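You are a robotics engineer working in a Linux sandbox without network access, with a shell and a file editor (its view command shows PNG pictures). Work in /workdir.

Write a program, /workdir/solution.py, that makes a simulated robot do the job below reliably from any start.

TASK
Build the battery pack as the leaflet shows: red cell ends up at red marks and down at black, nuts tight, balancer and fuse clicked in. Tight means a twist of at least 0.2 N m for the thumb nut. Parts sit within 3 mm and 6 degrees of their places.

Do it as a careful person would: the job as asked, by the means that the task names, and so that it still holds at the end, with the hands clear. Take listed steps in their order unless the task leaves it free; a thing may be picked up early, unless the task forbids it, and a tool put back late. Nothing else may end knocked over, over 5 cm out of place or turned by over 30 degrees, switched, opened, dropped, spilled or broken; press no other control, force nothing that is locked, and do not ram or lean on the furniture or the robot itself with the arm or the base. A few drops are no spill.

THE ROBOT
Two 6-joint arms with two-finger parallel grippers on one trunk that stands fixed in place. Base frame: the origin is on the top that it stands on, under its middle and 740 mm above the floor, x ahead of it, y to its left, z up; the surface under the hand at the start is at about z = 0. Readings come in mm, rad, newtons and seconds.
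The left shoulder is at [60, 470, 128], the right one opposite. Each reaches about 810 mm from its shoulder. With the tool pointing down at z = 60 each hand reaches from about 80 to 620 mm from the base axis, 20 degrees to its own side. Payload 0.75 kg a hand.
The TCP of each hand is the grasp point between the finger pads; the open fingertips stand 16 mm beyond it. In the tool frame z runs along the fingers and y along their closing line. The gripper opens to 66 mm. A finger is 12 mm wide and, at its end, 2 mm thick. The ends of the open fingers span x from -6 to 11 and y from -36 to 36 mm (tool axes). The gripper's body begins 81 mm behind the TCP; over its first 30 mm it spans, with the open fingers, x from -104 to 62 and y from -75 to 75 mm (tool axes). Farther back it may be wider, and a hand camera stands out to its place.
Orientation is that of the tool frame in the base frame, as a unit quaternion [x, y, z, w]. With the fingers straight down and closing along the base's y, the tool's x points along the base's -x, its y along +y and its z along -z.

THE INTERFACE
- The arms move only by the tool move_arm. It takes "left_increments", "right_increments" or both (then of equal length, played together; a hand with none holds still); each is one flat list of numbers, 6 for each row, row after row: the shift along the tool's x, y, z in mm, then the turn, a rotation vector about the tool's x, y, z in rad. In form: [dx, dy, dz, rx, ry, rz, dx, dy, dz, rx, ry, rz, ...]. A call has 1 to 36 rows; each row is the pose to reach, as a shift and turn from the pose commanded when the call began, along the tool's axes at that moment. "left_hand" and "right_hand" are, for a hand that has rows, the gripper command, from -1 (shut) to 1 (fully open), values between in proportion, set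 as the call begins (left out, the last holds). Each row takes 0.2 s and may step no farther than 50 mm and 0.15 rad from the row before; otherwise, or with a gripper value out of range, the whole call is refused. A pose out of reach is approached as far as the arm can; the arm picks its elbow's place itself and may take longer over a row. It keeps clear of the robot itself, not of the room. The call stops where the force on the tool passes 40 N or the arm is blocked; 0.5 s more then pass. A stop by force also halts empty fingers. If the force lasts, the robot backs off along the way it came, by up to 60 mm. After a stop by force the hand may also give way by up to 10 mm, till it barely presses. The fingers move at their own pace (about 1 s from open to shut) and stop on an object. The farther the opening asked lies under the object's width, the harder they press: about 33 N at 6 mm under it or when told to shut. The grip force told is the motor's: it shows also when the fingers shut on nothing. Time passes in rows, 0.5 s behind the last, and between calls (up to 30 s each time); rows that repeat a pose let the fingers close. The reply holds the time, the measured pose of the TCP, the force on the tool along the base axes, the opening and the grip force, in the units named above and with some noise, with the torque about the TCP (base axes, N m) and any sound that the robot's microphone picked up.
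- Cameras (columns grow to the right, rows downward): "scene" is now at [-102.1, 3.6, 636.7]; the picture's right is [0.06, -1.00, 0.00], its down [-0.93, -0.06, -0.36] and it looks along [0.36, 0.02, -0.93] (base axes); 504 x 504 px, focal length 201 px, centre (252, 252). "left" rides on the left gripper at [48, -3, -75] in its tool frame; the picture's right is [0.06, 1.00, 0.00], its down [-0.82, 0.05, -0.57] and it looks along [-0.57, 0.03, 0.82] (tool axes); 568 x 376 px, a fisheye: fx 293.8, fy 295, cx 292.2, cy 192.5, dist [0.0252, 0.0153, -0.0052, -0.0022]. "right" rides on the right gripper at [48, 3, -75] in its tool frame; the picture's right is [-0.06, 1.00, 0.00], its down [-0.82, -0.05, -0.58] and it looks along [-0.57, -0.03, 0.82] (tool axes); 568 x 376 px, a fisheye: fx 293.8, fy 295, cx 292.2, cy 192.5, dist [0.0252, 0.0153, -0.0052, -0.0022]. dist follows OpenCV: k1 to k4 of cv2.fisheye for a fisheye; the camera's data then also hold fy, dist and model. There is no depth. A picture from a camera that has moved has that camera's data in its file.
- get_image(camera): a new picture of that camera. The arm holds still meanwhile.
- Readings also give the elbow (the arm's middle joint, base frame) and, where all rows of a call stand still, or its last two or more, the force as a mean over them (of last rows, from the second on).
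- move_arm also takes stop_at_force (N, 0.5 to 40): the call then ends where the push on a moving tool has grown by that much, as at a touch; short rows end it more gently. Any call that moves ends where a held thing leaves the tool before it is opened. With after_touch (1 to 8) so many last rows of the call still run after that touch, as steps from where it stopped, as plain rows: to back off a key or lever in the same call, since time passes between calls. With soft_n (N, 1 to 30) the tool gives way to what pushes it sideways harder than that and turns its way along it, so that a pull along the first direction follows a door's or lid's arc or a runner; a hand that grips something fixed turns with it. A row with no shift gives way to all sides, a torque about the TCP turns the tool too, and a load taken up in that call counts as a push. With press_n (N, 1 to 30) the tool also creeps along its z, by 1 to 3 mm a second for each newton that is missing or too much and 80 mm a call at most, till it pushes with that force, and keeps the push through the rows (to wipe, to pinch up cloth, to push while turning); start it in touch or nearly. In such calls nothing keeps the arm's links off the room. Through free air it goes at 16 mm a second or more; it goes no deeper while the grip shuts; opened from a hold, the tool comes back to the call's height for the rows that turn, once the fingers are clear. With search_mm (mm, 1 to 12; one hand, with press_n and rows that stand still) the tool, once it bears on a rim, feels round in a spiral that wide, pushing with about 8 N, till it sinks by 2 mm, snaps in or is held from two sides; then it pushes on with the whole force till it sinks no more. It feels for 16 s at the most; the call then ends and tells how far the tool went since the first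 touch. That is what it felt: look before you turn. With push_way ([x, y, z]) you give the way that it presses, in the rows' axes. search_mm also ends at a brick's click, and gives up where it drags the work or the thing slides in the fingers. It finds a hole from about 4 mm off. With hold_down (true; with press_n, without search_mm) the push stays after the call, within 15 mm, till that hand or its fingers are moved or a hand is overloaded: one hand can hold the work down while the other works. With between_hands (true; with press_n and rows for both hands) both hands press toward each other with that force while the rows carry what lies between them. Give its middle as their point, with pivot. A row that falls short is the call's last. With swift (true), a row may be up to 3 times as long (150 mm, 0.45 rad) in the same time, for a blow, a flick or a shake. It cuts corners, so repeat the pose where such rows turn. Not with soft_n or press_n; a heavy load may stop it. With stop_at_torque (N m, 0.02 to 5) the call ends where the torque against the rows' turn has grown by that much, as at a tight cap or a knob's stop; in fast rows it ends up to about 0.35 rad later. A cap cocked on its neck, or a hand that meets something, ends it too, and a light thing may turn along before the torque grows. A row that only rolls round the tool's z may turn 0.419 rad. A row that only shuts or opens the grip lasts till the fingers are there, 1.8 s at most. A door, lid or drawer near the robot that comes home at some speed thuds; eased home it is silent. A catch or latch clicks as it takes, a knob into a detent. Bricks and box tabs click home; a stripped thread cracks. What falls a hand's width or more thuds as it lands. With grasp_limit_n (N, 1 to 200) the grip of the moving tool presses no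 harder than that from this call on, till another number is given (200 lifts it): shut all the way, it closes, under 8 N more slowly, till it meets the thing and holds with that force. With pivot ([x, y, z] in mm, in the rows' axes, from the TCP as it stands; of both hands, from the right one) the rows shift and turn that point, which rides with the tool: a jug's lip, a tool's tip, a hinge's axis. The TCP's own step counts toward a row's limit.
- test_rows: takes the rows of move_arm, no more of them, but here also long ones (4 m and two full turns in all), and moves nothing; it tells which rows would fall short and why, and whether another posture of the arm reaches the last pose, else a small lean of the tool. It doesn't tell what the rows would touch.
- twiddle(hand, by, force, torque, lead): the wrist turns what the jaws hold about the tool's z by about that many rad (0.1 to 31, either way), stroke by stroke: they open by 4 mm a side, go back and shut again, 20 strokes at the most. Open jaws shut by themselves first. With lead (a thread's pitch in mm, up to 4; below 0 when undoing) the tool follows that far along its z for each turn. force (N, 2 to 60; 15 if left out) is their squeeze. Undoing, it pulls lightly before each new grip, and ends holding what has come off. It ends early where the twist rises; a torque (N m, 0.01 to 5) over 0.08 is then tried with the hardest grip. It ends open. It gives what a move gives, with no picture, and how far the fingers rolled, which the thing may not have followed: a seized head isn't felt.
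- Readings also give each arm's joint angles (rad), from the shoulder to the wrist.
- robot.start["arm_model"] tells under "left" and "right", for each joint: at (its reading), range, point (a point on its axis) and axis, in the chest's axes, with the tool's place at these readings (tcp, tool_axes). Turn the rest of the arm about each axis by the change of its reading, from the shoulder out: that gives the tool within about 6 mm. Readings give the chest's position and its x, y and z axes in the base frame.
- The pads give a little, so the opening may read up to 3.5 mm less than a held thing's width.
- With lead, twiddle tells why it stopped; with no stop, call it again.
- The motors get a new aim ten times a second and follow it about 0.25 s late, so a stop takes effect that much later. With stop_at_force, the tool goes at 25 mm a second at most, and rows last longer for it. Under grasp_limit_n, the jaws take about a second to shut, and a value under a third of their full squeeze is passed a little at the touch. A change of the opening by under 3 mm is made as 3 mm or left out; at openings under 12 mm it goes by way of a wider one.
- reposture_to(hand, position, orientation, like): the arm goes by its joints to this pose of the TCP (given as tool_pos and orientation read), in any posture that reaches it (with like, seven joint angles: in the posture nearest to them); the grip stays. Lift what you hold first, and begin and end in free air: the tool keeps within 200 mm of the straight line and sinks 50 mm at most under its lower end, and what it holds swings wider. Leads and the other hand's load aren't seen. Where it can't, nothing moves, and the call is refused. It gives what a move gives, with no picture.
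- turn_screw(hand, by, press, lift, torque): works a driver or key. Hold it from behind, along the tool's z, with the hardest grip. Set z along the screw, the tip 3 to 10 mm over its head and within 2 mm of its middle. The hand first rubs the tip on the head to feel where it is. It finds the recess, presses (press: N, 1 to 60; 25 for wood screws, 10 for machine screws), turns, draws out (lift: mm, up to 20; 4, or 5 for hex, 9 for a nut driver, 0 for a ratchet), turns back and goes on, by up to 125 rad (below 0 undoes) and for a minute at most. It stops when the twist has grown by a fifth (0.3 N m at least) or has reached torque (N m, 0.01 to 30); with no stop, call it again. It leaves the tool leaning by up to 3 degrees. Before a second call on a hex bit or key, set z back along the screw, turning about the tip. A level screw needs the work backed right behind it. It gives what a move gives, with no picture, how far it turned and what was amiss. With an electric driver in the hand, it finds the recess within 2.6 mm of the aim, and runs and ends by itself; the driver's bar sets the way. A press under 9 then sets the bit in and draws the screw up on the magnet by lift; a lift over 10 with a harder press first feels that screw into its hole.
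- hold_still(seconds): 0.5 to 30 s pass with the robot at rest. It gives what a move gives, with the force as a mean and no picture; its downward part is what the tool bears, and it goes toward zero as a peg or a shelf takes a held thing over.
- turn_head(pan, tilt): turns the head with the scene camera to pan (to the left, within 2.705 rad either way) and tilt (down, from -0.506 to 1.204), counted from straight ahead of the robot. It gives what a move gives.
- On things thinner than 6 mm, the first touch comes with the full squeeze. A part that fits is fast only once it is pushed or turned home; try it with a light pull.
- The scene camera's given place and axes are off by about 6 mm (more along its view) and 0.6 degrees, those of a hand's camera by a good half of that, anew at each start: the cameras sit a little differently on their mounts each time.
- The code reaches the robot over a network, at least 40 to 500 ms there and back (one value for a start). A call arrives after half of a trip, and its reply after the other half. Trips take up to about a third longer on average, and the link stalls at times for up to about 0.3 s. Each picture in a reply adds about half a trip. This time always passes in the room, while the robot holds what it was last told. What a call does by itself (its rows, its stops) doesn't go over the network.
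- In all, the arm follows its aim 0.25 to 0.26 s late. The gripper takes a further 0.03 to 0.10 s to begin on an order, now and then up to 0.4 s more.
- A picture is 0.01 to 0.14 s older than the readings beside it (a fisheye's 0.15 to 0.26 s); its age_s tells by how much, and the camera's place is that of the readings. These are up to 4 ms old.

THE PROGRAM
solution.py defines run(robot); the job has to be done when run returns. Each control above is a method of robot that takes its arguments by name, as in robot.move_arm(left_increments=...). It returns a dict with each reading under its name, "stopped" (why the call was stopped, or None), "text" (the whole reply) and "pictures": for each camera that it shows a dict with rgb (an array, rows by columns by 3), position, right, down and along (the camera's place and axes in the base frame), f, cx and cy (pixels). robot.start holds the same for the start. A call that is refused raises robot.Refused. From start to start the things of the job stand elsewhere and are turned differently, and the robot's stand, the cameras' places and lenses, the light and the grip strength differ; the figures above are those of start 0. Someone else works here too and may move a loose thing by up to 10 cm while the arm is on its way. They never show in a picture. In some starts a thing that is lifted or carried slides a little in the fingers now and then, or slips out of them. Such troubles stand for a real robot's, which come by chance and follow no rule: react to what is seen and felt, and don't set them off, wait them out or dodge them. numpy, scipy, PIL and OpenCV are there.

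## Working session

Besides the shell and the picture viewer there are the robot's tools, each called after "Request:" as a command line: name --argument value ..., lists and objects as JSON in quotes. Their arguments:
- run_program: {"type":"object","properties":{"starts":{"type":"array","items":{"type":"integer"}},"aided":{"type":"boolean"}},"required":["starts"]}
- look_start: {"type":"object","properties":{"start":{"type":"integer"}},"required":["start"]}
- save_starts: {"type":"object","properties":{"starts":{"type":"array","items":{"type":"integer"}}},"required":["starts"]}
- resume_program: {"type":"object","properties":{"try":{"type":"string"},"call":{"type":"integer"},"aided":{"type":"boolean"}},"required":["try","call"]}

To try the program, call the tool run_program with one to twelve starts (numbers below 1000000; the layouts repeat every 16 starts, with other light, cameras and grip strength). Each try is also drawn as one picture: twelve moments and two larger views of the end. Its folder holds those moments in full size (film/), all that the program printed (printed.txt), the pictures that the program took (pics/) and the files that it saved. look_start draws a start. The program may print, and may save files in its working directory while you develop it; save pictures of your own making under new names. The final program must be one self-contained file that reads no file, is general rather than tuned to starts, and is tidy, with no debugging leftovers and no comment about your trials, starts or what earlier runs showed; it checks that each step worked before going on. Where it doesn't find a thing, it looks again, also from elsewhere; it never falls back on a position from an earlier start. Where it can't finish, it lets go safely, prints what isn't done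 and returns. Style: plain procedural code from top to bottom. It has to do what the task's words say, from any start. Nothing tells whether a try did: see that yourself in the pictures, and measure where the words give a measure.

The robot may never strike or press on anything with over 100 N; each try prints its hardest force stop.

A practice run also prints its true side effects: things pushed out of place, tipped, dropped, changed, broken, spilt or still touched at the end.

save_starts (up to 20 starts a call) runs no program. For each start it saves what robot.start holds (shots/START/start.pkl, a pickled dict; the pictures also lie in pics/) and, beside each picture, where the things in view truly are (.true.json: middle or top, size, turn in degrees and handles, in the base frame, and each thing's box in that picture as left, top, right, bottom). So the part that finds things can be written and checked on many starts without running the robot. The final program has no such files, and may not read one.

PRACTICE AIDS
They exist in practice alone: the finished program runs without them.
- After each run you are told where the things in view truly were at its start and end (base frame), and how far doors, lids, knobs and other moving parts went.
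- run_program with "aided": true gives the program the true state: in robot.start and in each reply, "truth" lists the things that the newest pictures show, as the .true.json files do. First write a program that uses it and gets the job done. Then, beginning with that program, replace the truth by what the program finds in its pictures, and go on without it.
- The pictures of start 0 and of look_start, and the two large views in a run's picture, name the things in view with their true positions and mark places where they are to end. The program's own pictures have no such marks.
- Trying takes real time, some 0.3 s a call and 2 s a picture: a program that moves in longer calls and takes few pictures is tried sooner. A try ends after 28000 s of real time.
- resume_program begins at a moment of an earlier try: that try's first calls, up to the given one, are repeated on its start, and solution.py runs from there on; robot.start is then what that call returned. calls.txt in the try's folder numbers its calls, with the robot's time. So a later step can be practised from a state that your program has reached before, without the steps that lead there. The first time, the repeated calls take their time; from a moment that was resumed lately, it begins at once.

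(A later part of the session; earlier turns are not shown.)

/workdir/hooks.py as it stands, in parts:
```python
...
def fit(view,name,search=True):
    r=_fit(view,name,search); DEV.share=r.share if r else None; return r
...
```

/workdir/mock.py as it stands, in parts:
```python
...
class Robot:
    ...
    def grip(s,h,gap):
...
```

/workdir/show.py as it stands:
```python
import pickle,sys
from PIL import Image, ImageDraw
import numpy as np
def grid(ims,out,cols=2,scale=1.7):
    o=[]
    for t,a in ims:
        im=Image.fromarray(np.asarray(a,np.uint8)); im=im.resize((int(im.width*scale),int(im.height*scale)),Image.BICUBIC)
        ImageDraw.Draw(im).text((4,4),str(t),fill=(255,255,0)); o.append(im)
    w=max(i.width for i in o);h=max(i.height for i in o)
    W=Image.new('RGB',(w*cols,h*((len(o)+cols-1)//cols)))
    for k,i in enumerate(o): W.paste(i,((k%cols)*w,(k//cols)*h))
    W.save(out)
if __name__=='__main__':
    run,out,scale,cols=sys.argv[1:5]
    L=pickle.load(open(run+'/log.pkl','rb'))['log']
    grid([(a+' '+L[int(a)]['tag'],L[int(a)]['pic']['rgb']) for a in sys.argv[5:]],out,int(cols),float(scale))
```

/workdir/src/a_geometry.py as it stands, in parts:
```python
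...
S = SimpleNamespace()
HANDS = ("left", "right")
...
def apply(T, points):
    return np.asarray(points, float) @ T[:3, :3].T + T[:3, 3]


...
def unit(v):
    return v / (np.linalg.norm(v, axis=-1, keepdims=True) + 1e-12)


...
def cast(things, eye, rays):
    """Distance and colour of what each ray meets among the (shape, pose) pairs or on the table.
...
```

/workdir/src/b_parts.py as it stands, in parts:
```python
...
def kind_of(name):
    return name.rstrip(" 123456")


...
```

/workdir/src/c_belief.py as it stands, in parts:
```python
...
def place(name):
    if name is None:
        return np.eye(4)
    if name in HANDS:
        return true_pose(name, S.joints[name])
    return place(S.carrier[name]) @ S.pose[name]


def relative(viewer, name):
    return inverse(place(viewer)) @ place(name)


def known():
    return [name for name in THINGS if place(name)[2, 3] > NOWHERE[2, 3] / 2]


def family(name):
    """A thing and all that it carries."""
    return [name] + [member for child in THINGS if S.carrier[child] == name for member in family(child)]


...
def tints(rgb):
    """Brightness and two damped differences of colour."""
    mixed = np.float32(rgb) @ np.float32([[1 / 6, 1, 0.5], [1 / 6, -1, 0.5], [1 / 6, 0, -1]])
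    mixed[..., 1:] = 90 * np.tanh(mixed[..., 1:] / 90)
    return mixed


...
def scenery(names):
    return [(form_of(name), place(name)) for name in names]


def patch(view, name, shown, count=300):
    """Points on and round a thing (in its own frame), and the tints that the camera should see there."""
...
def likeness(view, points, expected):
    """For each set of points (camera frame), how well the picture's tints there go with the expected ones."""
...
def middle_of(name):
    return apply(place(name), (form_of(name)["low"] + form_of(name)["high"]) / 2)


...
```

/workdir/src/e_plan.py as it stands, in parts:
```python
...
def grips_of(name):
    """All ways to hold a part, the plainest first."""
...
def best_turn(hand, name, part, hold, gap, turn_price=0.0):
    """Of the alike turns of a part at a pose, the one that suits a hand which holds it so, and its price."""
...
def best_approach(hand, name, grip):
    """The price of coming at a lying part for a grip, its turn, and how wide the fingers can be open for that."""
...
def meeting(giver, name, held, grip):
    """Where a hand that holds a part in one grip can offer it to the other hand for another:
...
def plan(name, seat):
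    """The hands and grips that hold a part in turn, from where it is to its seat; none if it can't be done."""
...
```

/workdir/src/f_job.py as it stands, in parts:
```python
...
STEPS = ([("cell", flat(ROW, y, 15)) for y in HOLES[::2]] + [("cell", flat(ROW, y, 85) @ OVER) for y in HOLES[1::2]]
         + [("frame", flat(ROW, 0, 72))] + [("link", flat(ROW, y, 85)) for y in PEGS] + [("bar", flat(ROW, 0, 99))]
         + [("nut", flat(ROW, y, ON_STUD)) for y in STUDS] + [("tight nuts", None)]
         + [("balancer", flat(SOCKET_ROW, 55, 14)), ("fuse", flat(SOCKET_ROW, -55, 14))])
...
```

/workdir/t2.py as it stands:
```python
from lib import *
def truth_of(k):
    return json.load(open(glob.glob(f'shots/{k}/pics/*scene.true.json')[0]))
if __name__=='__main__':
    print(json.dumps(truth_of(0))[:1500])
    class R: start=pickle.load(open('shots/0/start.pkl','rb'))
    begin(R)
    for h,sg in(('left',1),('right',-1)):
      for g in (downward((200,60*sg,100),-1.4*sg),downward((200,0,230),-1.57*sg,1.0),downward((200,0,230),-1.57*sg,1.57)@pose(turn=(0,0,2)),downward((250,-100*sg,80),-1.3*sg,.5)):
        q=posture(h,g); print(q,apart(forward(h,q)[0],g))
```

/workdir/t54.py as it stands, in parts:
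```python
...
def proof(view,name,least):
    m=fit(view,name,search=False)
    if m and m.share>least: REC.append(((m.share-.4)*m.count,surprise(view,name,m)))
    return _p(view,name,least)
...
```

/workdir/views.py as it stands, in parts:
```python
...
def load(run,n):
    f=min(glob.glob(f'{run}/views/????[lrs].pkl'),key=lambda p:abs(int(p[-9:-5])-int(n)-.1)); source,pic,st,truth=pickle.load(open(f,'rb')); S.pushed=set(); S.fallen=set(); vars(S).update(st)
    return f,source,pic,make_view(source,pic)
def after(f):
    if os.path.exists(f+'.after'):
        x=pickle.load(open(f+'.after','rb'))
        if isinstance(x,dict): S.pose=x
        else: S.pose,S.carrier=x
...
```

```bash
cd /workdir && cat t3.py && cat t53.py && cat mv.py && cat views.py | head -40
```

```text
from lib import *
from t2 import truth_of
KN={'pack base':'base','cell frame':'frame','clamp bar':'bar','balancer module':'balancer','fuse':'fuse','round cell':'cell','cell link':'link','thumb nut':'nut','cell carrier':'cell tray','pack parts board':'parts tray'}
def setup(k):
    class R: start=pickle.load(open(f'shots/{k}/start.pkl','rb'))
    begin(R); cnt={}
    for t in truth_of(k)['things']:
        if t['name'] not in KN: continue
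        kind=KN[t['name']]; cnt[kind]=cnt.get(kind,0)+1; n=kind+(f' {cnt[kind]}' if kind in('cell','link','nut') else '')
        T=flat(*t['centre'][:2],t['foot_top_z'][0],(t['yaw']+90)*DEG)
        if t['tilt']>90: T=flat(0,0,70)@T@OVER
        put(n,T,None,0)
    view=make_view('scene',R.start['pictures']['scene'])
    keep={n:S.pose[n] for n in THINGS[4:]}
    for n in ('parts tray','cell tray'):
        if n not in known():
            for m in keep: S.pose[m]=NOWHERE
            if n=='cell tray':
                for cell, hole in zip(CELLS, TRAY_HOLES): put(cell, flat(*hole, 5), "cell tray", 0)
            find(view,n,rests_of(n),TABLE_SPOTS,least=.5)
            for m in keep: put(m,keep[m],None,0)
            T=place(n); yaw=yaw_of(T)
            if n=='cell tray': S.pose[n]=flat(*np.mean([keep[c][:2,3] for c in CELLS],0),0,yaw)
            else: yaw=yaw_of(keep['fuse']); S.pose[n]=flat(*keep['fuse'][:2,3],0,yaw)@flat(-42,-12,0)
    find(view, "leaflet", rests_of("leaflet"), grid(flat(380, 0, 0), 100, 260, 15), least=0.5)
if __name__=='__main__':
  for k in map(int,sys.argv[1:]):
    setup(k); t=time.time(); out=[]
    for kind,seat in STEPS:
        if seat is None: continue
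        n=next_part(kind,seat); ways=plan(n,seat); s=kind[:3]+':'
        if not ways:
            grip=grips_of(n)[0]
            on_bar = [apply(place("base"), (ROW, y, ON_BAR)) for y in range(-60, 61, 20) if "bar" in S.built]
            for spot in sorted([*on_bar, *free_spots()], key=lambda spot: abs(spot[1]) - 2 * spot[2])[:150]:
                T = flat(*spot, np.pi / 2)
                if all(best_turn(hand, n, T, grip.hand, grip.width + 16)[0] < 4 for hand in HANDS): 
                    put(n,T,None,0); s+=f'relay({spot[0]:.0f},{spot[1]:.0f},{spot[2]:.0f})'; ways=plan(n,seat); break
        s+='>'.join(f"{w.hand[0]}{w.grip.width:.0f}/{w.grip.price:.0f}" for w in ways) if ways else 'NONE'
        out.append(s); put(n,seat,'base',0); S.built[n]=seat
    print(k,'leaflet' in known(),' '.join(out),round(time.time()-t,1),flush=True)
from views import *
import lib
_p=proof
def proof(view,name,least):
    m=fit(view,name,search=False); r=_p(view,name,least)
    if m and m.share>.45: print('    ',middle_of(name).round(),round(place(name)[2,2]),round(yaw_of(place(name))/DEG),'share %.2f n %d surprise %.0f proof %.0f'%(m.share,m.count,surprise(view,name,m),r))
    return r
lib.proof=proof
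run,n,name=sys.argv[1:4]
f,src,pic,v=load(run,n); t=time.time()
print(find_on_tops(v,name,[np.eye(4),OVER,SIDE],np.array(list(map(float,sys.argv[4:6]))),126),middle_of(name),place(name)[:3,2],S.pose[src]/DEG,time.time()-t)
sheet([(n,overlay(v,pic['rgb']))],'v/out.png',1,1)
# mv.py out cols scale [raw] [crop=] RUN_start:n ...
from views import *
out,cols,sc=sys.argv[1:4]; sc=float(sc); ims=[]; crop=[list(map(int,a[5:].split(','))) for a in sys.argv if a.startswith('crop=')]
for a in sys.argv[4:]:
    if ':' not in a: continue
    r,ns=a.split(':')
    for n in ns.split(','):
        f,source,pic,v=load('runs/'+r.replace('_','_start'),n)
        if 'before' not in sys.argv: after(f)
        im=cv2.resize(pic['rgb'],None,fx=sc,fy=sc,interpolation=cv2.INTER_CUBIC) if 'raw' in sys.argv else overlay(v,pic['rgb'],sc=sc)
        if crop: x0,y0,x1,y1=[int(c*sc) for c in crop[0]]; im=im[y0:y1,x0:x1]
        ims.append((f'{r}:{n}',im))
sheet(ims,'v/'+out+'.png',int(cols),1)
# python3 views.py RUN out.png cols scale [raw] [crop=x0,y0,x1,y1] n...
from lib import *
import lib
def load(run,n):
    f=min(glob.glob(f'{run}/views/????[lrs].pkl'),key=lambda p:abs(int(p[-9:-5])-int(n)-.1)); source,pic,st,truth=pickle.load(open(f,'rb')); S.pushed=set(); S.fallen=set(); vars(S).update(st)
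    return f,source,pic,make_view(source,pic)
def after(f):
    if os.path.exists(f+'.after'):
        x=pickle.load(open(f+'.after','rb'))
        if isinstance(x,dict): S.pose=x
        else: S.pose,S.carrier=x
if __name__=='__main__':
    run,out,cols,sc=sys.argv[1:5]; ims=[]; raw='raw' in sys.argv; sc=float(sc)
    crop=[list(map(int,a[5:].split(','))) for a in sys.argv if a.startswith('crop=')]
    for n in [a for a in sys.argv[5:] if a.isdigit()]:
        f,source,pic,v=load(run,n)
        after(f)
        im=cv2.resize(pic['rgb'],None,fx=sc,fy=sc,interpolation=cv2.INTER_CUBIC) if raw else overlay(v,pic['rgb'],sc=sc)
        if crop: x0,y0,x1,y1=[int(c*sc) for c in crop[0]]; im=im[y0:y1,x0:x1]
        ims.append((n,im))
    sheet(ims,out,int(cols),1)
```

```bash
cd /workdir && export OMP_NUM_THREADS=1 && for s in 104 110 108; do echo == $s; grep -an -E "DROP fuse|SOUGHT fuse|TAKE fuse|^ *(VIEW|view)|SEE|see" runs/037_start$s/printed.txt | cut -c1-170 | head -0; done; sed -n 1,60p runs/037_start104/printed.txt | cut -c1-170; cat lib.py | head -20
```

```text
== 104
== 110
== 108
   [2] move l r23  t=5.6 p=[227.7, 381.3, 200.8] F=[3.5, -4.0, 2.4] gap=66.0  
   [5] move r r11  t=10.0 p=[228.1, -382.5, 199.1] F=[3.2, 3.2, 3.5] gap=66.0  
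   <6> bar: 0.96  step [ 0.6 -1.1  0.2 -0.2 -0.1 -0.2] (0.1s)
   <6> FIND bar 61 [ -14.9 -225.7    5. ] z1.0 (5.7s)
   <6> parts tray: 0.99  step [-1.4  3.4  4.2 -0.1 -0.3 -0.3] (0.2s)
   <6> FIND parts tray 85 [ 239.6 -309.9   11.1] z1.0 (10.4s)
   <6> base: 0.91  step [-2.4  1.3  3.7  0.3  0.  -1.4] (1.1s)
   <6> FIND base 244 [217.6 -22.4  56.8] z1.0 (22.8s)
   <6> cell tray: 0.78  step [-0.5 -0.1 -0.6 -0.1 -0.   1.3] (0.7s)
   <6> FIND cell tray 62 [164.6 250.4  12. ] z1.0 (25.6s)
   <6> frame: 1.00  step [0.6 0.2 0.  0.  0.  0. ] (0.6s)
   <6> FIND frame 110 [  4.6 221.2  11.8] z1.0 (23.1s)
   <6> leaflet: 0.76  step [-0.2 -0.8 -6.7  0.6  0.6 -0. ] (0.5s)
   <6> FIND leaflet 153 [487.8  35.1 129.9] z0.5 (11.2s)
   [7] move r r10 {'right_hand': 1.0} t=37.3 p=[268.0, -311.9, 232.0] F=[-5.2, -4.1, -4.4] gap=66.0  
   <8> right offsets [0. 0. 0. 0. 0. 0.]
   <8> parts tray: 0.87  step [-15.8  31.9   4.7   5.    2.8  -1.1] (2.7s)
   <8> base: 0.89  step [ 0.5  1.   4.2  0.5  0.  -0.2] (1.8s)
   <8> bar: out of sight
   <8> balancer: 0.90  step [-1.4  0.3  0.2 -0.7 -0.1 -0.3] (1.7s)
   <8> fuse: 1.00  step [ 0.8 -0.3  0.1  0.1 -3.   0.3] (1.7s)
   <8> link 1: 0.97  step [-0.1 -1.  -0.1  0.1 -0.1  3. ] (0.5s)
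   <8> FIND link 1 61 [ 211.6 -395.5   15. ] z1.0 (8.7s)
   <8> link 2: 0.85  step [-1.3  0.6 -0.1 -0.1  0.1 10. ] (0.7s)
   <8> FIND link 2 48 [ 202.4 -251.2   14.4] z1.0 (11.6s)
   <8> link 3: 0.89  step [ -0.7   0.3  -0.1   0.   -0.1 -15.7] (0.2s)
   <8> FIND link 3 54 [ 207.  -323.3   14.7] z1.0 (9.0s)
   <8> nut 1: 1.00  step [ 0.  -0.   0.2  0.   0.1 12.3] (0.5s)
   <8> FIND nut 1 44 [ 299.9 -362.6   15.2] z1.0 (10.9s)
   <8> nut 2: 0.74  step [-0.1  0.3  0.1  0.1 -0.  -3.2] (0.4s)
   <8> FIND nut 2 26 [ 268.1 -409.7   15.2] z1.0 (10.1s)
   [9] move l r14 {'left_hand': 1.0} t=52.1 p=[198.9, 237.8, 229.4] F=[-2.5, 6.0, -4.6] gap=66.0  
   <10> left offsets [0. 0. 0. 0. 0. 0.]
   <10> cell tray: 0.93  step [-0.8 11.5 -1.6  1.1 -0.3 -0.2] (2.7s)
   <10> base: 0.99  step [-1.5 -1.5  4.8 -0.6 -0.4 -0.2] (0.6s)
   <10> frame: 1.00  step [-0.3 -0.4  1.1 -0.   0.2  0. ] (0.2s)
   <10> cell 1: 0.99  step [-0.6  0.1 -0.1 -0.3 -0.1 -0. ] (0.3s)
   <10> cell 2: 0.99  step [-0.3  0.2  0.  -0.5 -0.1 -0. ] (0.3s)
   <10> cell 3: 0.82  step [-0.1 -0.3 -0.2  0.5 -0.2 -0. ] (0.8s)
   <10> cell 4: 0.82  step [-0.5 -0.9 -0.2 -0.6  0.2 -0. ] (0.2s)
   <10> cell 5: 0.96  step [-0.3  0.   0.2 -0.5 -0.   0. ] (0.3s)
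   <10> cell 6: 0.95  step [ 0.1  0.9 -0.2  0.1 -0.3  0. ] (0.3s)
   [11] move l r14  t=57.5 p=[226.4, 384.7, 199.6] F=[3.2, -4.6, 2.7] gap=66.0  
   [12] move r r17 {'right_hand': 1.0} t=61.7 p=[234.8, -51.1, 238.0] F=[-6.1, -11.1, -5.4] gap=66.0  
   <13> right offsets [ 1.1  0.1 -0.  -6.   0.2  0. ]
   <13> base: 0.93  step [ 8.  -0.5  2.  -0.  -0.5 -0. ] (6.5s)
DROP fuse [12.6 12.8  0. ] 63
TAKE fuse right 12 0.0 gap 28
   [14] move r r35 {'right_hand': -0.1515151515151515} t=71.3 p=[278.3, -290.7, 101.5] F=[0.1, -0.3, 3.1] gap=27.9  
   <15> right offsets [ 1.7  0.4 -0.  -5.5 -0.   0.8]
   <15> parts tray: 0.90  step [-2.4  2.8 -1.4 -0.1  0.4 -0.1] (1.9s)
   <15> fuse: 0.88  step [-0.4 -0.1  1.1 -0.8 -1.1 -0.3] (0.3s)
   [16] move r r4  t=73.7 p=[275.9, -287.5, 64.3] F=[0.7, -0.4, 3.1] gap=27.9  
   <17> right offsets [ 0.7  0.6 -0.5 -5.1  0.3 -0.4]
   <17> parts tray: 0.90  step [-0.  -0.6 -0.2 -0.1  0.3 -0. ] (0.4s)
   <17> fuse: 0.92  step [-0.1  0.1  0.  -0.2  0.2 -0.1] (0.2s)
   [18] move r r2  t=75.2 p=[277.7, -290.0, 63.7] F=[-5.6, -3.7, -0.3] gap=27.9  
   [19] move r r5  t=76.9 p=[279.1, -289.4, 44.0] F=[0.5, 0.4, 2.4] gap=27.9  
   [20] move r r2 {'right_hand': -1.0} t=78.4 p=[278.4, -288.7, 43.7] F=[-0.9, -0.2, 5.3] gap=11.1  
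   [21] move r r5  t=80.1 p=[278.9, -287.3, 68.8] F=[-0.2, -1.0, -3.9] gap=10.8  
import glob,pickle,sys,time,json,os
for _p in sorted(glob.glob('/workdir/src/[a-y]_*.py')): exec(compile(open(_p).read(),_p,'exec'))
from show import grid as sheet
np.set_printoptions(precision=2,suppress=True,linewidth=200)
def overlay(view,rgb,names=None,sc=2):
    im=cv2.resize(np.uint8(rgb),None,fx=sc,fy=sc,interpolation=cv2.INTER_CUBIC); cam=view['camera']
    for n in names or known():
        e,st=visible_edges(view,place(cam),form_of(n),place(n),scenery(known()))
        if not len(e): continue
        px,nr,_=edge_pixels(view,relative(cam,n),e); o,w=nearest_edges(view,px,nr,st,2)
        for u,ok in zip(px,(w>.4)&(abs(o)<1)): cv2.circle(im,(int((u[0]+.5)*sc*16-8),int((u[1]+.5)*sc*16-8)),9,(0,255,0) if ok else (255,0,255),-1,cv2.LINE_AA,4)
    return im

def to_rays(lens, pixels):
    """Unit rays, in the camera's frame, through pixels."""
    xy = (np.asarray(pixels, float) + 0.5 - (lens["cx"], lens["cy"])) / (lens["f"], lens.get("fy", lens["f"]))
    if "dist" not in lens:
        return unit(np.c_[xy, np.ones(len(xy))])
    a = off = np.linalg.norm(xy, axis=1) + 1e-9
    for _ in range(5):
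```

```bash
cd /workdir && export OMP_NUM_THREADS=1 && for s in 104 110 108 103 100 102 101; do echo == $s; grep -a -E "^(DROP|SOUGHT|Setback|TAKE)|<[0-9]+> (fuse|balancer|nut 2|FIND)" runs/037_start$s/printed.txt | sed -n '/^DROP/,$p' | cut -c1-110 | head -24; done
```

```text
== 104
DROP fuse [12.6 12.8  0. ] 63
TAKE fuse right 12 0.0 gap 28
   <15> fuse: 0.88  step [-0.4 -0.1  1.1 -0.8 -1.1 -0.3] (0.3s)
   <17> fuse: 0.92  step [-0.1  0.1  0.  -0.2  0.2 -0.1] (0.2s)
   <23> fuse: 0.82  step [-0.1  0.1 -0.2 -0.   0.3 -0.2] (0.9s)
   <29> fuse: 0.48 NOT SEEN step [ 0. -0.  0. -0. -0. -0.] (0.5s)
   <31> fuse: 0.64  step [ 3.2 -2.4 -0.1  0.7  1.  -0.1] (0.5s)
SOUGHT fuse [ 290.5 -301.4   25.4] axis [-0.  0.  1.] on parts tray
DROP fuse [-19.6   2.6   0. ] 62
TAKE fuse right 12 0.0 gap 28
   <33> fuse: 0.53  step [-1.6 -0.4  0.7 -0.3  2.  -0.4] (0.7s)
   <35> fuse: 0.30 NOT SEEN step [ 0.  0. -0.  0. -0.  0.] (0.2s)
   <35> fuse: 0.30 NOT SEEN step [ 0.  0. -0.  0. -0.  0.] (0.5s)
Setback: the fuse isn't where it was
   <37> fuse: 0.45 NOT SEEN step [ 0. -0.  0. -0. -0.  0.] (2.0s)
   <39> fuse: 0.66  step [ 0.2 -0.1 -0.   0.   0.1  0.5] (2.5s)
SOUGHT fuse [ 291.4 -301.8   25.5] axis [-0.  0.  1.] on parts tray
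TAKE fuse right 12 0.0 gap 28
   <41> fuse: 0.50  step [-1.8 -0.1  0.   2.4  1.7 -0.7] (1.2s)
   <43> fuse: 0.39 NOT SEEN step [-0. -0.  0.  0.  0.  0.] (1.1s)
   <43> fuse: 0.29 NOT SEEN step [-0. -0.  0.  0.  0.  0.] (3.1s)
Setback: the fuse isn't where it was
   <45> fuse: 0.46 NOT SEEN step [ 0.  0.  0.  0. -0.  0.] (3.1s)
   <47> fuse: 0.61  step [-0.  -1.6 -0.   0.3  0.   0.5] (3.3s)
== 110
DROP balancer [-20.1 -11.4   0. ] 69
TAKE balancer right 14 0.0 gap 30
   <15> balancer: 0.83  step [-0.3 -0.5  1.4 -0.5 -1.3  1.3] (0.0s)
   <17> balancer: 0.76  step [-0.1 -0.2 -0.5 -0.4  0.   0.4] (0.2s)
   <23> balancer: 0.78  step [-0.1  0.7  0.6  1.3  0.  -0.1] (0.6s)
   <29> balancer: 0.43 NOT SEEN step [-0.  0.  0.  0.  0.  0.] (2.9s)
   <31> balancer: 0.48 NOT SEEN step [ 0. -0.  0.  0. -0.  0.] (2.2s)
   <33> balancer: 0.64  step [-0.5  4.1  0.6  7.1  0.1 -0. ] (0.7s)
   <33> FIND balancer 28 [ 210.8 -222.8    6.9] z-0.0 (20.8s)
   <33> balancer: 0.62  step [-0.2  0.6 -0.3  1.3 -0.   0. ] (0.5s)
   <33> FIND balancer 30 [ 198.3 -229.5   14.1] z0.0 (13.7s)
   <35> balancer: 0.60  step [-0.2 -2.9 -0.5 -6.   0.  -0. ] (0.7s)
   <35> FIND balancer 33 [ 199.8 -228.8    6.9] z0.0 (9.5s)
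   <35> balancer: 0.73  step [-0.5 -0.4 -0.6 -1.6 -0.1 -0. ] (0.5s)
   <35> FIND balancer 76 [ 197.3 -229.4   14.4] z0.0 (10.9s)
SOUGHT balancer [ 197.3 -229.4   14.4] axis [0.8 0.6 0. ] on parts tray
TAKE balancer right 44 5.0 gap 60
   <38> balancer: 0.77  step [ 0.3 -0.3 -0.   0.  -0.2 -0. ] (2.0s)
   <40> balancer: 0.61  step [ 0.3 -0.1  0.4  0.2  0.2 -0. ] (1.7s)
   <46> balancer: 0.95  step [-0.1  0.2  0.5  0.4 -1.5 -0.2] (3.7s)
   <49> balancer: 0.62  step [ 0.6 -0.2  0.5 -0.   0.2  0.1] (3.2s)
   <51> balancer: 0.59  step [ 0.9 -2.9  0.4 -0.8  0.2 -1.3] (2.9s)
   <53> balancer: 0.64  step [-0.1  0.5 -0.1  0.2  0.3 -0.2] (2.7s)
   <55> balancer: 0.63  step [-0.2  0.1 -0.1  0.   0.4  0.2] (1.3s)
== 108
DROP link 2 [32.3 53.3  0. ] 56
TAKE link 2 right 16 0.0 gap 32
   <29> FIND link 2 13 [ 185.8 -191.5    6.9] z1.0 (12.9s)
   <29> FIND link 2 45 [ 186.1 -190.6    6.9] z-1.0 (16.8s)
   <29> FIND link 2 45 [ 181.3 -193.6   16.1] z-1.0 (5.4s)
   <31> FIND link 2 72 [ 186.2 -190.3    7.1] z-1.0 (15.4s)
SOUGHT link 2 [ 186.2 -190.3    7.1] axis [ 0.  0. -1.] on None
TAKE link 2 right 16 5.0 gap 32
DROP fuse [-12.6  -0.4   0. ] 51
TAKE fuse right 12 0.0 gap 28
   <65> fuse: 0.93  step [-0.4 -1.2  1.4 -1.1 -1.3 -0.2] (0.4s)
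   <67> fuse: 0.88  step [ 0.  -0.2  0.1 -0.2 -0.2 -0.1] (0.6s)
   <73> fuse: 0.69  step [-0.   0.2  0.   0.1 -0.2  0.1] (2.4s)
   <79> fuse: 0.44 NOT SEEN step [-0. -0.  0. -0. -0.  0.] (2.7s)
   <81> fuse: 0.59  step [ 3.1  3.5 -0.1 -0.9  0.8  0.6] (2.8s)
SOUGHT fuse [ 272.2 -322.2   25.1] axis [-0.1  0.   1. ] on parts tray
DROP fuse [-12.3 -20.5   0. ] 60
TAKE fuse right 12 0.0 gap 28
   <83> fuse: 0.34 NOT SEEN step [ 0.  0.  0. -0.  0.  0.] (1.9s)
   <83> fuse: 0.30 NOT SEEN step [ 0.  0.  0. -0.  0.  0.] (3.5s)
Setback: the fuse isn't where it was
   <85> fuse: 0.46 NOT SEEN step [-0. -0.  0.  0.  0.  0.] (1.7s)
   <87> fuse: 0.54 NOT SEEN step [ 0.  0. -0.  0.  0. -0.] (2.5s)
   <89> fuse: 1.00  step [-0.1 -0.2 -0.3  0.2  0.1  0.1] (0.6s)
== 103
DROP balancer [-3.3 24.9  0. ] 68
TAKE balancer right 14 1.0 gap 30
   <15> balancer: 0.97  step [-0.8 -0.9  1.  -0.1 -0.1  0.1] (0.3s)
   <17> balancer: 0.97  step [-0.1  0.1 -0.2  0.  -0.   0.1] (0.1s)
   <25> balancer: 0.87  step [ 0.4  0.5 -0.4 -1.1 -0.9  0.1] (0.9s)
   <31> balancer: 0.34 NOT SEEN step [ 0.  0.  0. -0.  0. -0.] (0.5s)
   <33> balancer: 0.36 NOT SEEN step [ 0.  0.  0.  0. -0. -0.] (1.2s)
   <35> balancer: 0.52  step [  0.2   0.3   0.2   0.   -0.  -16.6] (0.1s)
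   <35> FIND balancer 14 [ 360.  -212.    19.5] z1.0 (3.0s)
   <37> balancer: 0.63  step [ 4.2 -1.2 -1.4 -2.5 -0.3  0.6] (0.7s)
   <37> FIND balancer 39 [ 387.7 -212.3    6.6] z-0.0 (9.8s)
SOUGHT balancer [ 387.7 -212.3    6.6] axis [-1.   0.2 -0. ] on None
Setback: no grip gets the balancer to its place
   <39> balancer: 0.62  step [0.3 3.6 0.6 6.6 0.2 0. ] (0.6s)
   <39> FIND balancer 31 [ 385.5 -212.3    6.8] z-0.0 (17.5s)
   <41> balancer: 0.56  step [ 0.2 -2.2  1.7 -7.8  0.3 -0. ] (0.6s)
   <41> FIND balancer 31 [ 386.1 -212.1    6.7] z-0.0 (11.3s)
SOUGHT balancer [ 386.1 -212.1    6.7] axis [-1.   0.2 -0. ] on None
Setback: no grip gets the balancer to its place
   <43> balancer: 0.59  step [ 0.4  1.6 13.6 -0.5  9.4 -2. ] (0.2s)
   <43> FIND balancer 21 [ 297.5 -199.6   19.5] z1.0 (10.1s)
   <43> balancer: 0.57  step [ 6.5  4.8 -1.5 10.4  0.   0.4] (0.4s)
   <43> FIND balancer 24 [ 379.1 -208.5    6.7] z-0.0 (18.9s)
   <45> balancer: 0.62  step [  5.7  -0.6  -5.3  -2.4  -9.8 -11.2] (0.5s)
== 100
DROP nut 2 [-48.   30.1   0. ] 63
TAKE nut 2 right 25.8 0.0 gap 41.8
   <15> nut 2: 0.90  step [ 0.2 -0.   0.3  0.1 -0.  -3.9] (0.4s)
   <17> nut 2: 0.86  step [-0.  -0.   0.2 -0.   0.1  0.3] (0.5s)
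   <23> nut 2: 0.77  step [ 0.2  0.1 -0.  -0.2  0.7  0. ] (1.9s)
   <29> nut 2: 0.99  step [-0.9 -0.3 -0.2 -0.   0.   7. ] (0.3s)
   <29> FIND nut 2 43 [ 294.1 -250.1    7. ] z1.0 (2.1s)
   <29> nut 2: 0.71  step [-0.4  0.1 -0.2  0.   0.1 -0.1] (0.6s)
   <29> FIND nut 2 28 [ 296.5 -249.6    7.2] z-1.0 (4.7s)
   <29> nut 2: 0.61  step [-0.1 -0.1  0.4  2.6 -0.   0. ] (0.6s)
   <29> FIND nut 2 15 [ 294.4 -249.9   12.6] z0.0 (21.1s)
   <31> nut 2: 0.97  step [-0.9  0.   0.4 -0.  -0.2 -2.2] (0.6s)
   <31> FIND nut 2 66 [ 293.8 -249.4    7.2] z1.0 (3.2s)
   <31> nut 2: 0.69  step [-0.8 -0.  -1.3  0.   0.3 -8.4] (0.5s)
   <31> FIND nut 2 41 [ 295.1 -249.3    7.5] z-1.0 (2.5s)
   <31> nut 2: 0.52  step [  0.1  -2.9   0.5 -17.3  -0.    0. ] (0.4s)
   <31> FIND nut 2 11 [ 296.3 -249.9   12.5] z0.0 (9.4s)
SOUGHT nut 2 [ 293.8 -249.4    7.2] axis [-0.  0.  1.] on None
DROP nut 2 [40.6 38.1  0. ] 64
TAKE nut 2 right 25.8 0.0 gap 41.8
   <33> nut 2: 0.96  step [ 0.3  1.5 -0.3  0.3 -0.1  0.2] (2.4s)
   <35> nut 2: 0.95  step [-0.3  0.6  0.2  0.  -0.4 -0.1] (2.7s)
   <41> nut 2: 0.78  step [ 0.4  0.5 -0.4 -1.1  0.8 -0. ] (3.3s)
   <47> nut 2: 0.50  step [-1.8  0.5 -0.1  0.   0.   1.2] (0.6s)
== 102
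DROP frame [69.9 -7.6  0. ] 69
TAKE frame left 32.3 0.0 gap 48.3
   <36> FIND frame 357 [-25.6 214.2  11.6] z1.0 (18.9s)
   <36> FIND frame 148 [-13.2 218.8  11.5] z-1.0 (22.4s)
   <38> FIND frame 456 [-23.7 215.9  11.8] z1.0 (16.4s)
   <38> FIND frame 253 [-23.  215.7  11.5] z-1.0 (18.8s)
   <38> FIND frame 175 [-30.3 214.5  10.7] z-0.7 (16.6s)
SOUGHT frame [-23.7 215.9  11.8] axis [-0. -0.  1.] on None
DROP frame [68.5 -2.3  0. ] 69
TAKE frame left 32.3 0.0 gap 48.3
SOUGHT frame [-29.9 214.1  12.6] axis [-0. -0.  1.] on None
TAKE frame left 32.3 0.0 gap 48.3
DROP link 2 [13.6 31.1  0. ] 69
TAKE link 2 left 16 2.0 gap 32
   <91> FIND link 2 17 [168.8 -54.2   6.9] z1.0 (16.6s)
   <91> FIND link 2 12 [168.7 -54.3   6.8] z-1.0 (7.9s)
   <91> FIND link 2 43 [168.5 -55.6   7.9] z-0.0 (11.6s)
   <93> FIND link 2 54 [168.3 -55.3   8.1] z-0.0 (16.6s)
SOUGHT link 2 [168.3 -55.3   8.1] axis [ 0. -1. -0.] on None
TAKE link 2 right 13.7 5.0 gap 29.7
DROP nut 2 [14.7 33.   0. ] 57
TAKE nut 2 right 25.8 0.0 gap 41.8
   <128> nut 2: 0.89  step [ 0.1  0.2  0.4 -0.1  0.1 -4.3] (2.0s)
   <130> nut 2: 0.90  step [ 0.1 -0.1  0.3 -0.1 -0.  -0.4] (0.7s)
== 101
DROP balancer [5.9 5.5 0. ] 65
TAKE balancer right 14 0.0 gap 30
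   <15> balancer: 0.86  step [-0.1 -0.5 -0.1 -0.8 -0.3  0.3] (0.2s)
   <17> balancer: 0.74  step [-0.1  0.  -0.3 -0.1  0.1  0. ] (0.8s)
   <23> balancer: 0.92  step [-0.1 -0.2  0.3  1.1  0.1 -0. ] (0.4s)
   <29> balancer: 0.32 NOT SEEN step [ 0. -0. -0. -0. -0.  0.] (0.5s)
   <31> balancer: 0.48 NOT SEEN step [ 0.  0.  0.  0. -0. -0.] (0.5s)
   <33> balancer: 0.62  step [-0.1  3.7 -1.   6.4  0.   0. ] (0.6s)
   <33> FIND balancer 31 [ 275.4 -218.4   14.2] z-0.0 (14.8s)
   <37> balancer: 0.67  step [-0.6  2.7 -1.4  4.5  0.  -0. ] (0.4s)
   <37> FIND balancer 34 [ 273.2 -217.4   14.5] z0.0 (8.9s)
SOUGHT balancer [ 273.2 -217.4   14.5] axis [-0.7 -0.7  0. ] on parts tray
Setback: no grip gets the balancer to its place
   <39> balancer: 0.66  step [-0.1  1.4 -1.1  1.7  0.   0. ] (0.7s)
   <39> FIND balancer 34 [ 275.5 -217.8   14.1] z-0.0 (12.8s)
   <43> balancer: 0.63  step [-0.6  2.3 -2.   4.5  0.  -0. ] (0.8s)
   <43> FIND balancer 29 [ 273.1 -217.3   14.5] z0.0 (8.8s)
SOUGHT balancer [ 273.1 -217.3   14.5] axis [-0.7 -0.7  0. ] on parts tray
Setback: no grip gets the balancer to its place
   <45> balancer: 0.69  step [ 0.   0.7 -0.6  1.8  0.1  0. ] (0.8s)
   <45> FIND balancer 38 [ 275.8 -217.4   14. ] z-0.0 (20.9s)
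   <49> balancer: 0.64  step [-0.5 -0.1 -1.1  0.2  0.  -0. ] (0.4s)
   <49> FIND balancer 31 [ 273.5 -217.4   14.4] z0.0 (9.5s)
SOUGHT balancer [ 273.5 -217.4   14.4] axis [-0.7 -0.7  0. ] on parts tray
```

```bash
cd /workdir && export OMP_NUM_THREADS=1 && cat > t55.py <<'EOF'
from views import *
for a in sys.argv[1:]:
    r,n,name=a.split(':')
    f,src,pic,v=load('runs/'+r.replace('_','_start'),n); after(f)
    m=fit(v,name,search=False)
    eye=place(v['camera'])[:3,3]
    points, colours = patch(v, name, known())
    rays = unit(apply(place(name), points) - eye)
    behind = tints(cast(scenery([o for o in known() if o not in family(name)]), eye, rays)[1][:, 0])
    behind -= behind.mean(0)
    added = colours - behind * (colours * behind).sum() / ((behind ** 2).sum() + 1)
    P=apply(relative(v["camera"], name), points)[None]
    print(a,middle_of(name).round(),'share %.2f'%(m.share if m else -1),'like added %.2f plain %.2f'%(likeness(v,P,added)[0],likeness(v,P,colours)[0]),'proof',round(proof(v,name,.5)))
EOF
python3 t55.py 037_104:31:fuse 037_104:39:fuse 037_104:47:fuse 037_108:81:fuse 037_104:8:fuse 037_104:15:fuse 037_108:89:fuse 037_103:37:balancer 037_103:45:balancer 037_101:37:balancer; python3 mv.py a 3 1.4 037_103:37,45 037_104:31 037_101:37 037_108:89 037_110:35
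```

```text
037_104:31:fuse [ 290. -301.   25.] share 0.62 like added 0.19 plain 0.19 proof 0
037_104:39:fuse [ 291. -302.   26.] share 0.67 like added 0.15 plain 0.15 proof 0
037_104:47:fuse [ 291. -304.   26.] share 0.60 like added 0.15 plain 0.15 proof 0
037_108:81:fuse [ 272. -322.   25.] share 0.58 like added 0.14 plain 0.14 proof 0
037_104:8:fuse [ 288. -306.   25.] share 1.00 like added 0.77 plain 0.77 proof 20
037_104:15:fuse [ 287. -299.   25.] share 0.89 like added 0.80 plain 0.80 proof 46
037_108:89:fuse [ 239. -344.   13.] share 0.99 like added 0.73 plain 0.73 proof 55
037_103:37:balancer [ 388. -212.    7.] share 0.59 like added 0.59 plain 0.59 proof 34
037_103:45:balancer [ 383. -212.    7.] share 0.55 like added 0.57 plain 0.57 proof 28
037_101:37:balancer [ 273. -217.   15.] share 0.81 like added 0.44 plain 0.44 proof 58
```

View /workdir/v/a.png

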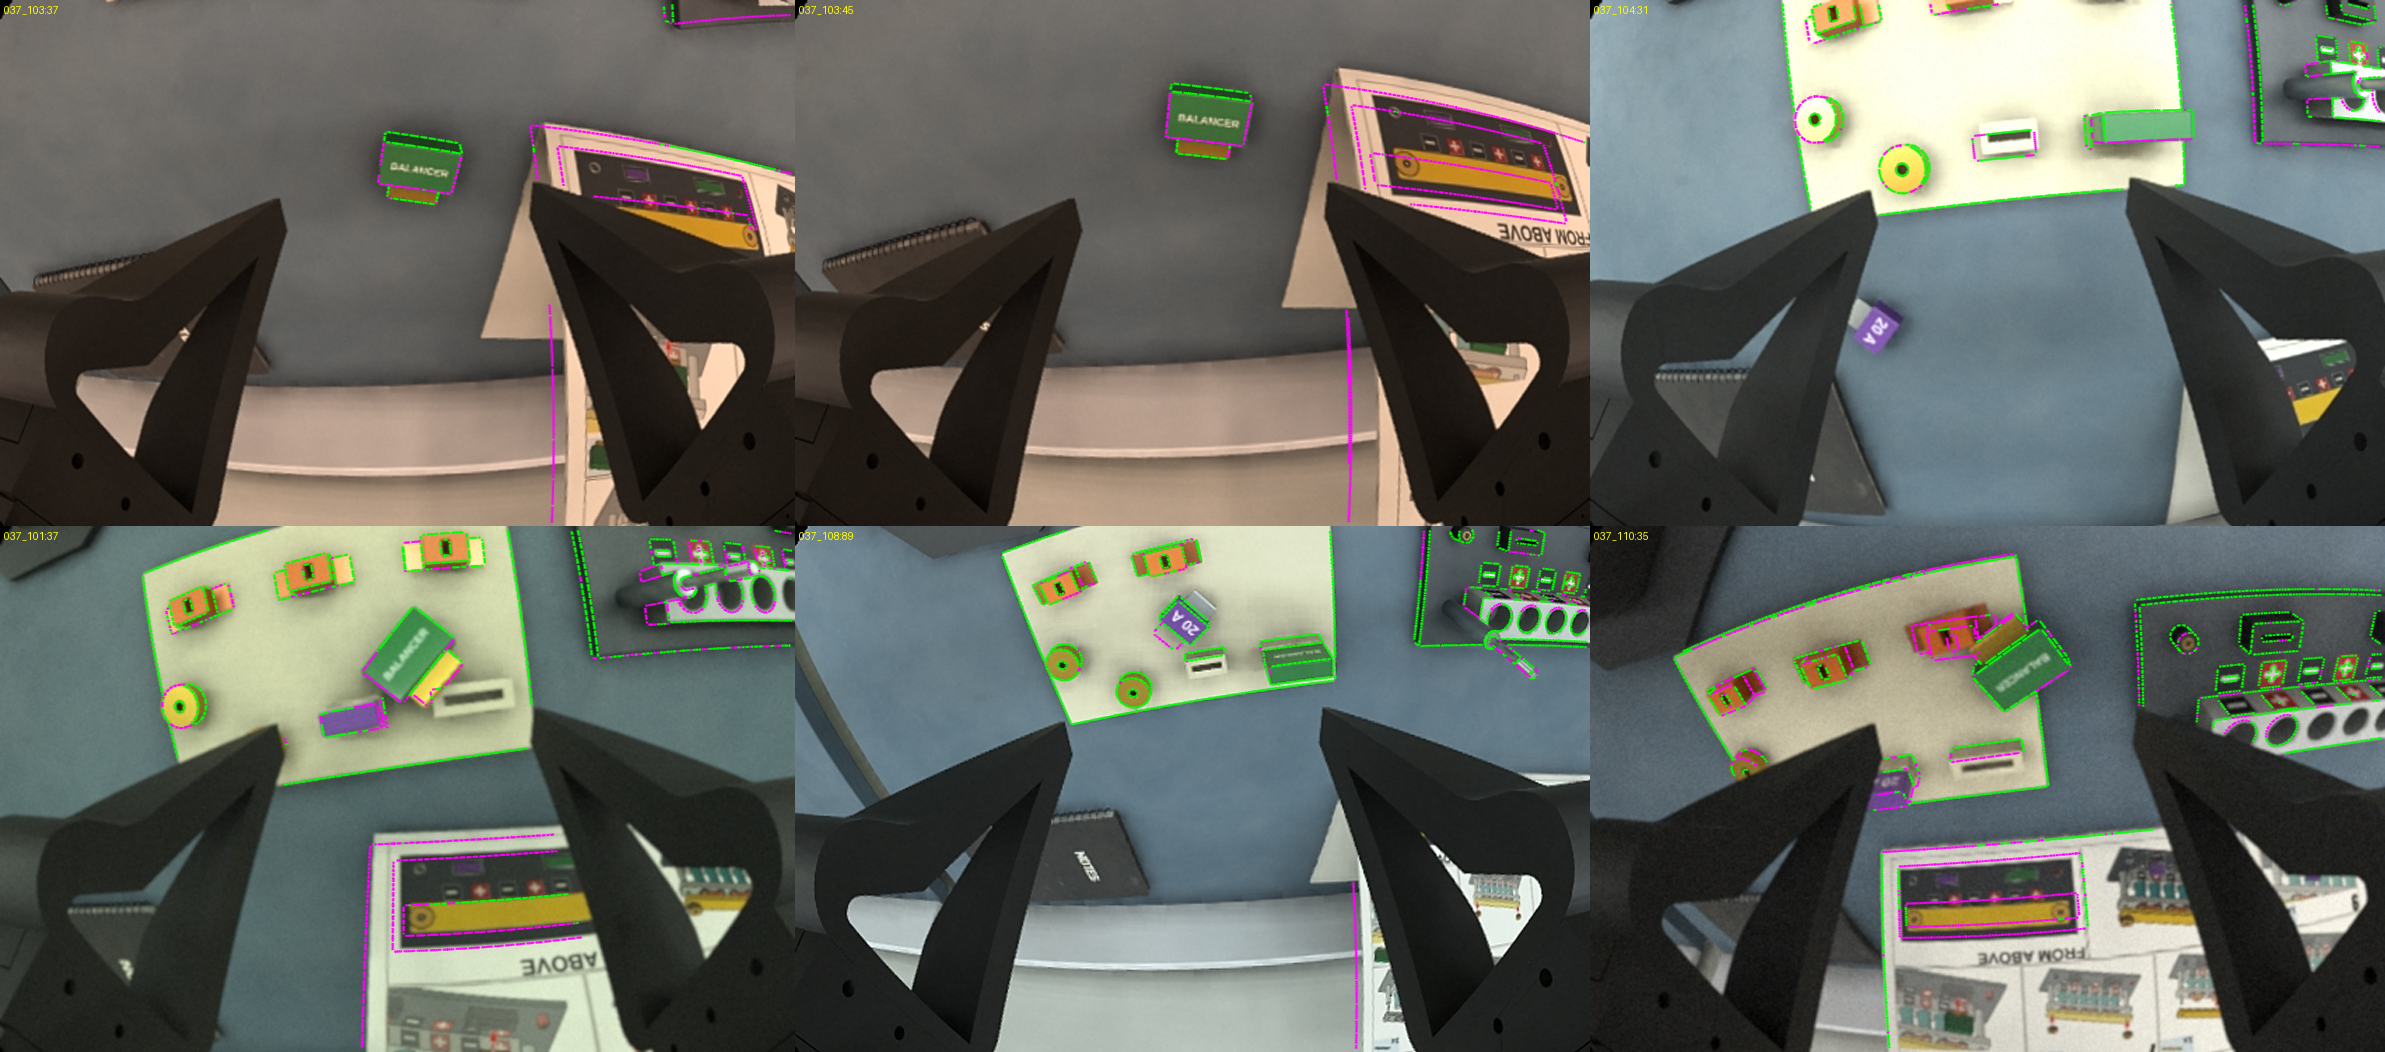

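```bash
cd /workdir && export OMP_NUM_THREADS=1 && grep -n METALS src/*.py | head; grep -a -E "FIND (nut 2|fuse|link 1|frame|balancer)|^SOUGHT|^Setback: no" runs/037_start100/printed.txt | sed -n '8,16p' | cut -c1-100; cat > t56.py <<'EOF'
from views import *
SEAT={k:s for k,s in STEPS[::-1]}
for a in sys.argv[1:]:
    r,name=a.split(':'); name=name.replace('_',' ')
    run='runs/'+r.replace('_','_start'); last=None
    import re
    for l in open(run+'/printed.txt',errors='ignore'):
        m=re.match(r'\s+<(\d+)> FIND '+name,l)
        if m: last=m.group(1)
        if l.startswith('Setback: no grip gets the '+name): break
    f,src,pic,v=load(run,last); after(f); t=time.time()
    seat=SEAT[kind_of(name)]; goal=place('base')@seat
    print(a,last,middle_of(name).round(),place(name)[:3,2].round(1),S.carrier[name])
    for g in grips_of(name):
        row=[(best_approach(h,name,g)[0],best_turn(h,name,goal,g.hand,g.width+6)[0]) for h in HANDS]
        if min(r[0] for r in row)<np.inf: print('   pick',g.width,g.price,np.round(row,1).tolist())
    ways=plan(name,seat)
    print('  ','>'.join(f"{w.hand[0]}{w.grip.width:.0f}/{w.grip.price:.0f}" for w in ways) if ways else 'NONE',round(time.time()-t,1))
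EOF
python3 t56.py 037_100:nut_2 037_101:balancer 037_103:balancer 037_104:balancer 037_105:fuse 037_109:link_1 037_107:frame
```

```text
src/a_geometry.py:194:                looks = (own, 0.35 * own, WOOD) if solid["colour"] in METALS else (own, own, own)
src/b_parts.py:10:METALS = (CAP, STEEL, THREAD, TAB)
   <31> FIND nut 2 41 [ 295.1 -249.3    7.5] z-1.0 (2.5s)
   <31> FIND nut 2 11 [ 296.3 -249.9   12.5] z0.0 (9.4s)
SOUGHT nut 2 [ 293.8 -249.4    7.2] axis [-0.  0.  1.] on None
   <47> FIND nut 2 6 [ 417.2 -357.1    7.1] z1.0 (7.8s)
   <47> FIND nut 2 8 [ 420.5 -358.7    7.1] z-1.0 (5.7s)
   <47> FIND nut 2 25 [ 415.4 -355.7   12.5] z-0.0 (18.3s)
   <49> FIND nut 2 47 [ 408.  -356.8   12.6] z0.0 (11.3s)
SOUGHT nut 2 [ 408.  -356.8   12.6] axis [1.  0.2 0. ] on None
Setback: no grip gets the nut 2 to its place
037_100:nut_2 49 [ 408. -357.   13.] [1.  0.2 0. ] None
   pick 25.8 5.0 [[inf, inf], [1.3, inf]]
   pick 25.8 7.0 [[inf, inf], [1.2, inf]]
   pick 25.8 7.0 [[inf, inf], [1.3, inf]]
   NONE 0.8
037_101:balancer 37 [ 273. -217.   15.] [-0.7 -0.7  0. ] parts tray
   NONE 3.9
037_103:balancer 37 [ 388. -212.    7.] [-1.   0.2 -0. ] None
   NONE 3.3
037_104:balancer 118 [ 213. -167.    7.] [ 1.   0.2 -0. ] None
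   NONE 4.0
037_105:fuse 144 [ 250. -238.   13.] [-0.9 -0.4 -0. ] parts tray
   NONE 2.5
037_109:link_1 90 [  92. -153.    7.] [ 0.  0. -1.] None
   NONE 2.7
037_107:frame 115 [162. 278.  12.] [ 0.6 -0.4 -0.7] None
   NONE 2.3
```

```bash
cd /workdir && export OMP_NUM_THREADS=1 && cat dev3.py && timeout 250 python3 t52.py nut 0 4 7 && cat >> t56.py <<'EOF'
    G=grips_of(name)
    if kind_of(name)=='nut':
        for g in G: print(g.price,g.hand[:3,2].round(1),[round(meeting('right',name,g,h)[0],1) for h in G], [round(best_turn(h,name,goal,g.hand,g.width+6)[0],1) for h in HANDS])
EOF
python3 t56.py 037_100:nut_2
```

```text
def tell(kinds):
    out=[]
    for t in DEV.truth or []:
        if t.get('name') in kinds: out.append(f"{t['name'].split()[-1]} {t['centre']} {t['foot_top_z']} {t['yaw']} {t['tilt']}")
    if out: print('  TRUE','; '.join(out).replace('.0',''))
_do_step=do_step
def do_step(kind,seat):
    DEV.step=getattr(DEV,'step',-1)+1
    print('---',DEV.step,kind); _do_step(kind,seat); mark(DEV.step)
    if kind in('nut','tight nuts','balancer','fuse'): tell(('thumb nut','pack base','clamp bar','balancer module','fuse'))
_turn_nut=turn_nut
def turn_nut(hand,nut,angle,pace,twist):
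    if pace<0.1: tell(('thumb nut','pack base'))
    r=_turn_nut(hand,nut,angle,pace,twist)
    print(f"TURN {nut} lim {twist:.2f} stop {r} twist {S.reply[hand+'_wrist_torque'][2]-np.mean(S.friction[hand] or [0]):.2f} count {S.pose[nut][2,3]:.2f}"); return r
_seen_height=seen_height
def seen_height(view,nut):
    h=_seen_height(view,nut); print(f'HEIGHT {h} {S.pose[nut][2,3]:.1f}'); return h
import json
_find=find
def find(view,name,rests,*a,**k):
    t=time.time(); r=_find(view,name,rests,*a,**k)
    if r: print(f"   <{view['n']}> FIND {name} {r:.0f} {middle_of(name)} z{place(name)[2,2]:.1f} ({time.time()-t:.1f}s)")
    return r
KN={'pack base':'base','cell frame':'frame','clamp bar':'bar','balancer module':'balancer','fuse':'fuse','round cell':'cell','cell link':'link','thumb nut':'nut','cell carrier':'cell tray','pack parts board':'parts tray'}
NK={b:a for a,b in KN.items()}
_seek=seek
def seek(name):
    _seek(name); print('SOUGHT',name,middle_of(name),'axis',place(name)[:3,2],'on',S.carrier[name]); tell((NK.get(kind_of(name)),))
_take_up=take_up
def take_up(name,way):
    print('TAKE',name,way.hand,way.grip.width,round(way.grip.price,1),'gap',way.gap); _take_up(name,way); tell((NK[kind_of(name)],))
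_hand_over=hand_over
def hand_over(name,way):
    print('HAND OVER',name,way.hand,way.grip.width,round(way.grip.price,1)); _hand_over(name,way); tell((NK[kind_of(name)],))

def scatter(name,seat,turn,height):
    if S.carrier[name] not in HANDS:
        ways=plan(name,seat) or plan(name,relay_seat(name)); take_up(name,ways[0])
    hand=S.carrier[name]
    T=place(hand)@pose(PAD,np.array(turn)*DEG)@pose(-PAD)
    low=min(span(name,T@S.pose[name])[0],apply(T,corners_of(hand_boxes(66)))[:,2].min())
    go(hand,T); go(hand,shifted(T,(height-low)*UP))
    carry(name,None); S.fallen.add(name); set_grip(hand,66); go(hand,place(hand)@pose((0,0,-40)))
def finish(name,seat):
    if name in HOLDERS: return build_in(name,seat)
    relay=None if plan(name,seat) else relay_seat(name)
    hand=fetch(name,seat if relay is None else relay); set_down(hand); look_at(hand,name)
def body(robot):
    begin(robot); rng=np.random.default_rng(int(abs(sum(robot.start['left_tool_pos'])*1000+sum(robot.start['right_tool_pos'])*7)))
    for h in HANDS: persist(calibrate,h)
    persist(survey)
    kinds=rng.choice(['link','nut','balancer','fuse','frame','bar'],4,replace=False,p=CONFIG['p'])
    for kind in kinds:
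        if time.time()-DEV.t0>CONFIG['until']: break
        seat=[s for k,s in STEPS if k==kind][rng.integers(2) if kind in('link','nut') else 0]; name=next_part(kind,seat); first=DEV.calls
        try:
            for i in range(2):
                turn=(rng.choice([-1,1])*rng.uniform(45,70),rng.uniform(-15,15),0) if name in LONG_PARTS else (rng.uniform(-25,25),rng.uniform(-25,25),0) if name in HOLDERS else (rng.uniform(-50,50),rng.uniform(30,60),0)
                height=rng.uniform(45,70)
                print('DROP',name,np.array(turn),round(height)); persist(scatter,name,seat,turn,height); persist(seek,name)
                if place(name)[2,2]<0.9: break
            persist(finish,name,seat); print('RESULT ok',name,DEV.calls-first); tell((NK[kind],))
        except Setback as e:
            print('RESULT FAILED',name,e); tell((NK[kind],)); persist(clear_hands)
    persist(clear_hands)
run=guarded(body)
0 nutO:r26/5>l26/0 nutS:NONE nutS:NONE nutO:NONE nutS:NONE nutS:NONE 3.3
4 nutO:r26/5>l26/0 nutS:NONE nutS:NONE nutO:NONE nutS:NONE nutS:NONE 4.5
7 nutO:r26/5>l26/0 nutS:NONE nutS:NONE nutO:NONE nutS:NONE nutS:NONE 4.6
037_100:nut_2 49 [ 408. -357.   13.] [1.  0.2 0. ] None
   pick 25.8 5.0 [[inf, inf], [1.3, inf]]
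   pick 25.8 7.0 [[inf, inf], [1.2, inf]]
   pick 25.8 7.0 [[inf, inf], [1.3, inf]]
   NONE 1.0
0.0 [ 0.  0. -1.] [inf, np.float64(2.6), np.float64(-2.7), np.float64(1.3), np.float64(1.0), np.float64(-1.7), inf] [np.float64(0.0), inf]
5.0 [0. 0. 1.] [np.float64(2.6), inf, np.float64(-3.6), inf, inf, inf, np.float64(-2.2)] [inf, inf]
5.0 [-1.  0. -0.] [inf, inf, inf, inf, inf, inf, inf] [inf, inf]
7.0 [-0.4  0.   0.9] [np.float64(1.3), inf, inf, inf, inf, inf, inf] [inf, inf]
7.0 [0.4 0.  0.9] [np.float64(1.0), inf, inf, inf, inf, inf, np.float64(-2.5)] [inf, inf]
7.0 [-0.9  0.   0.4] [inf, inf, inf, inf, inf, inf, inf] [inf, inf]
7.0 [-0.9  0.  -0.4] [inf, inf, inf, inf, inf, inf, inf] [inf, inf]
```

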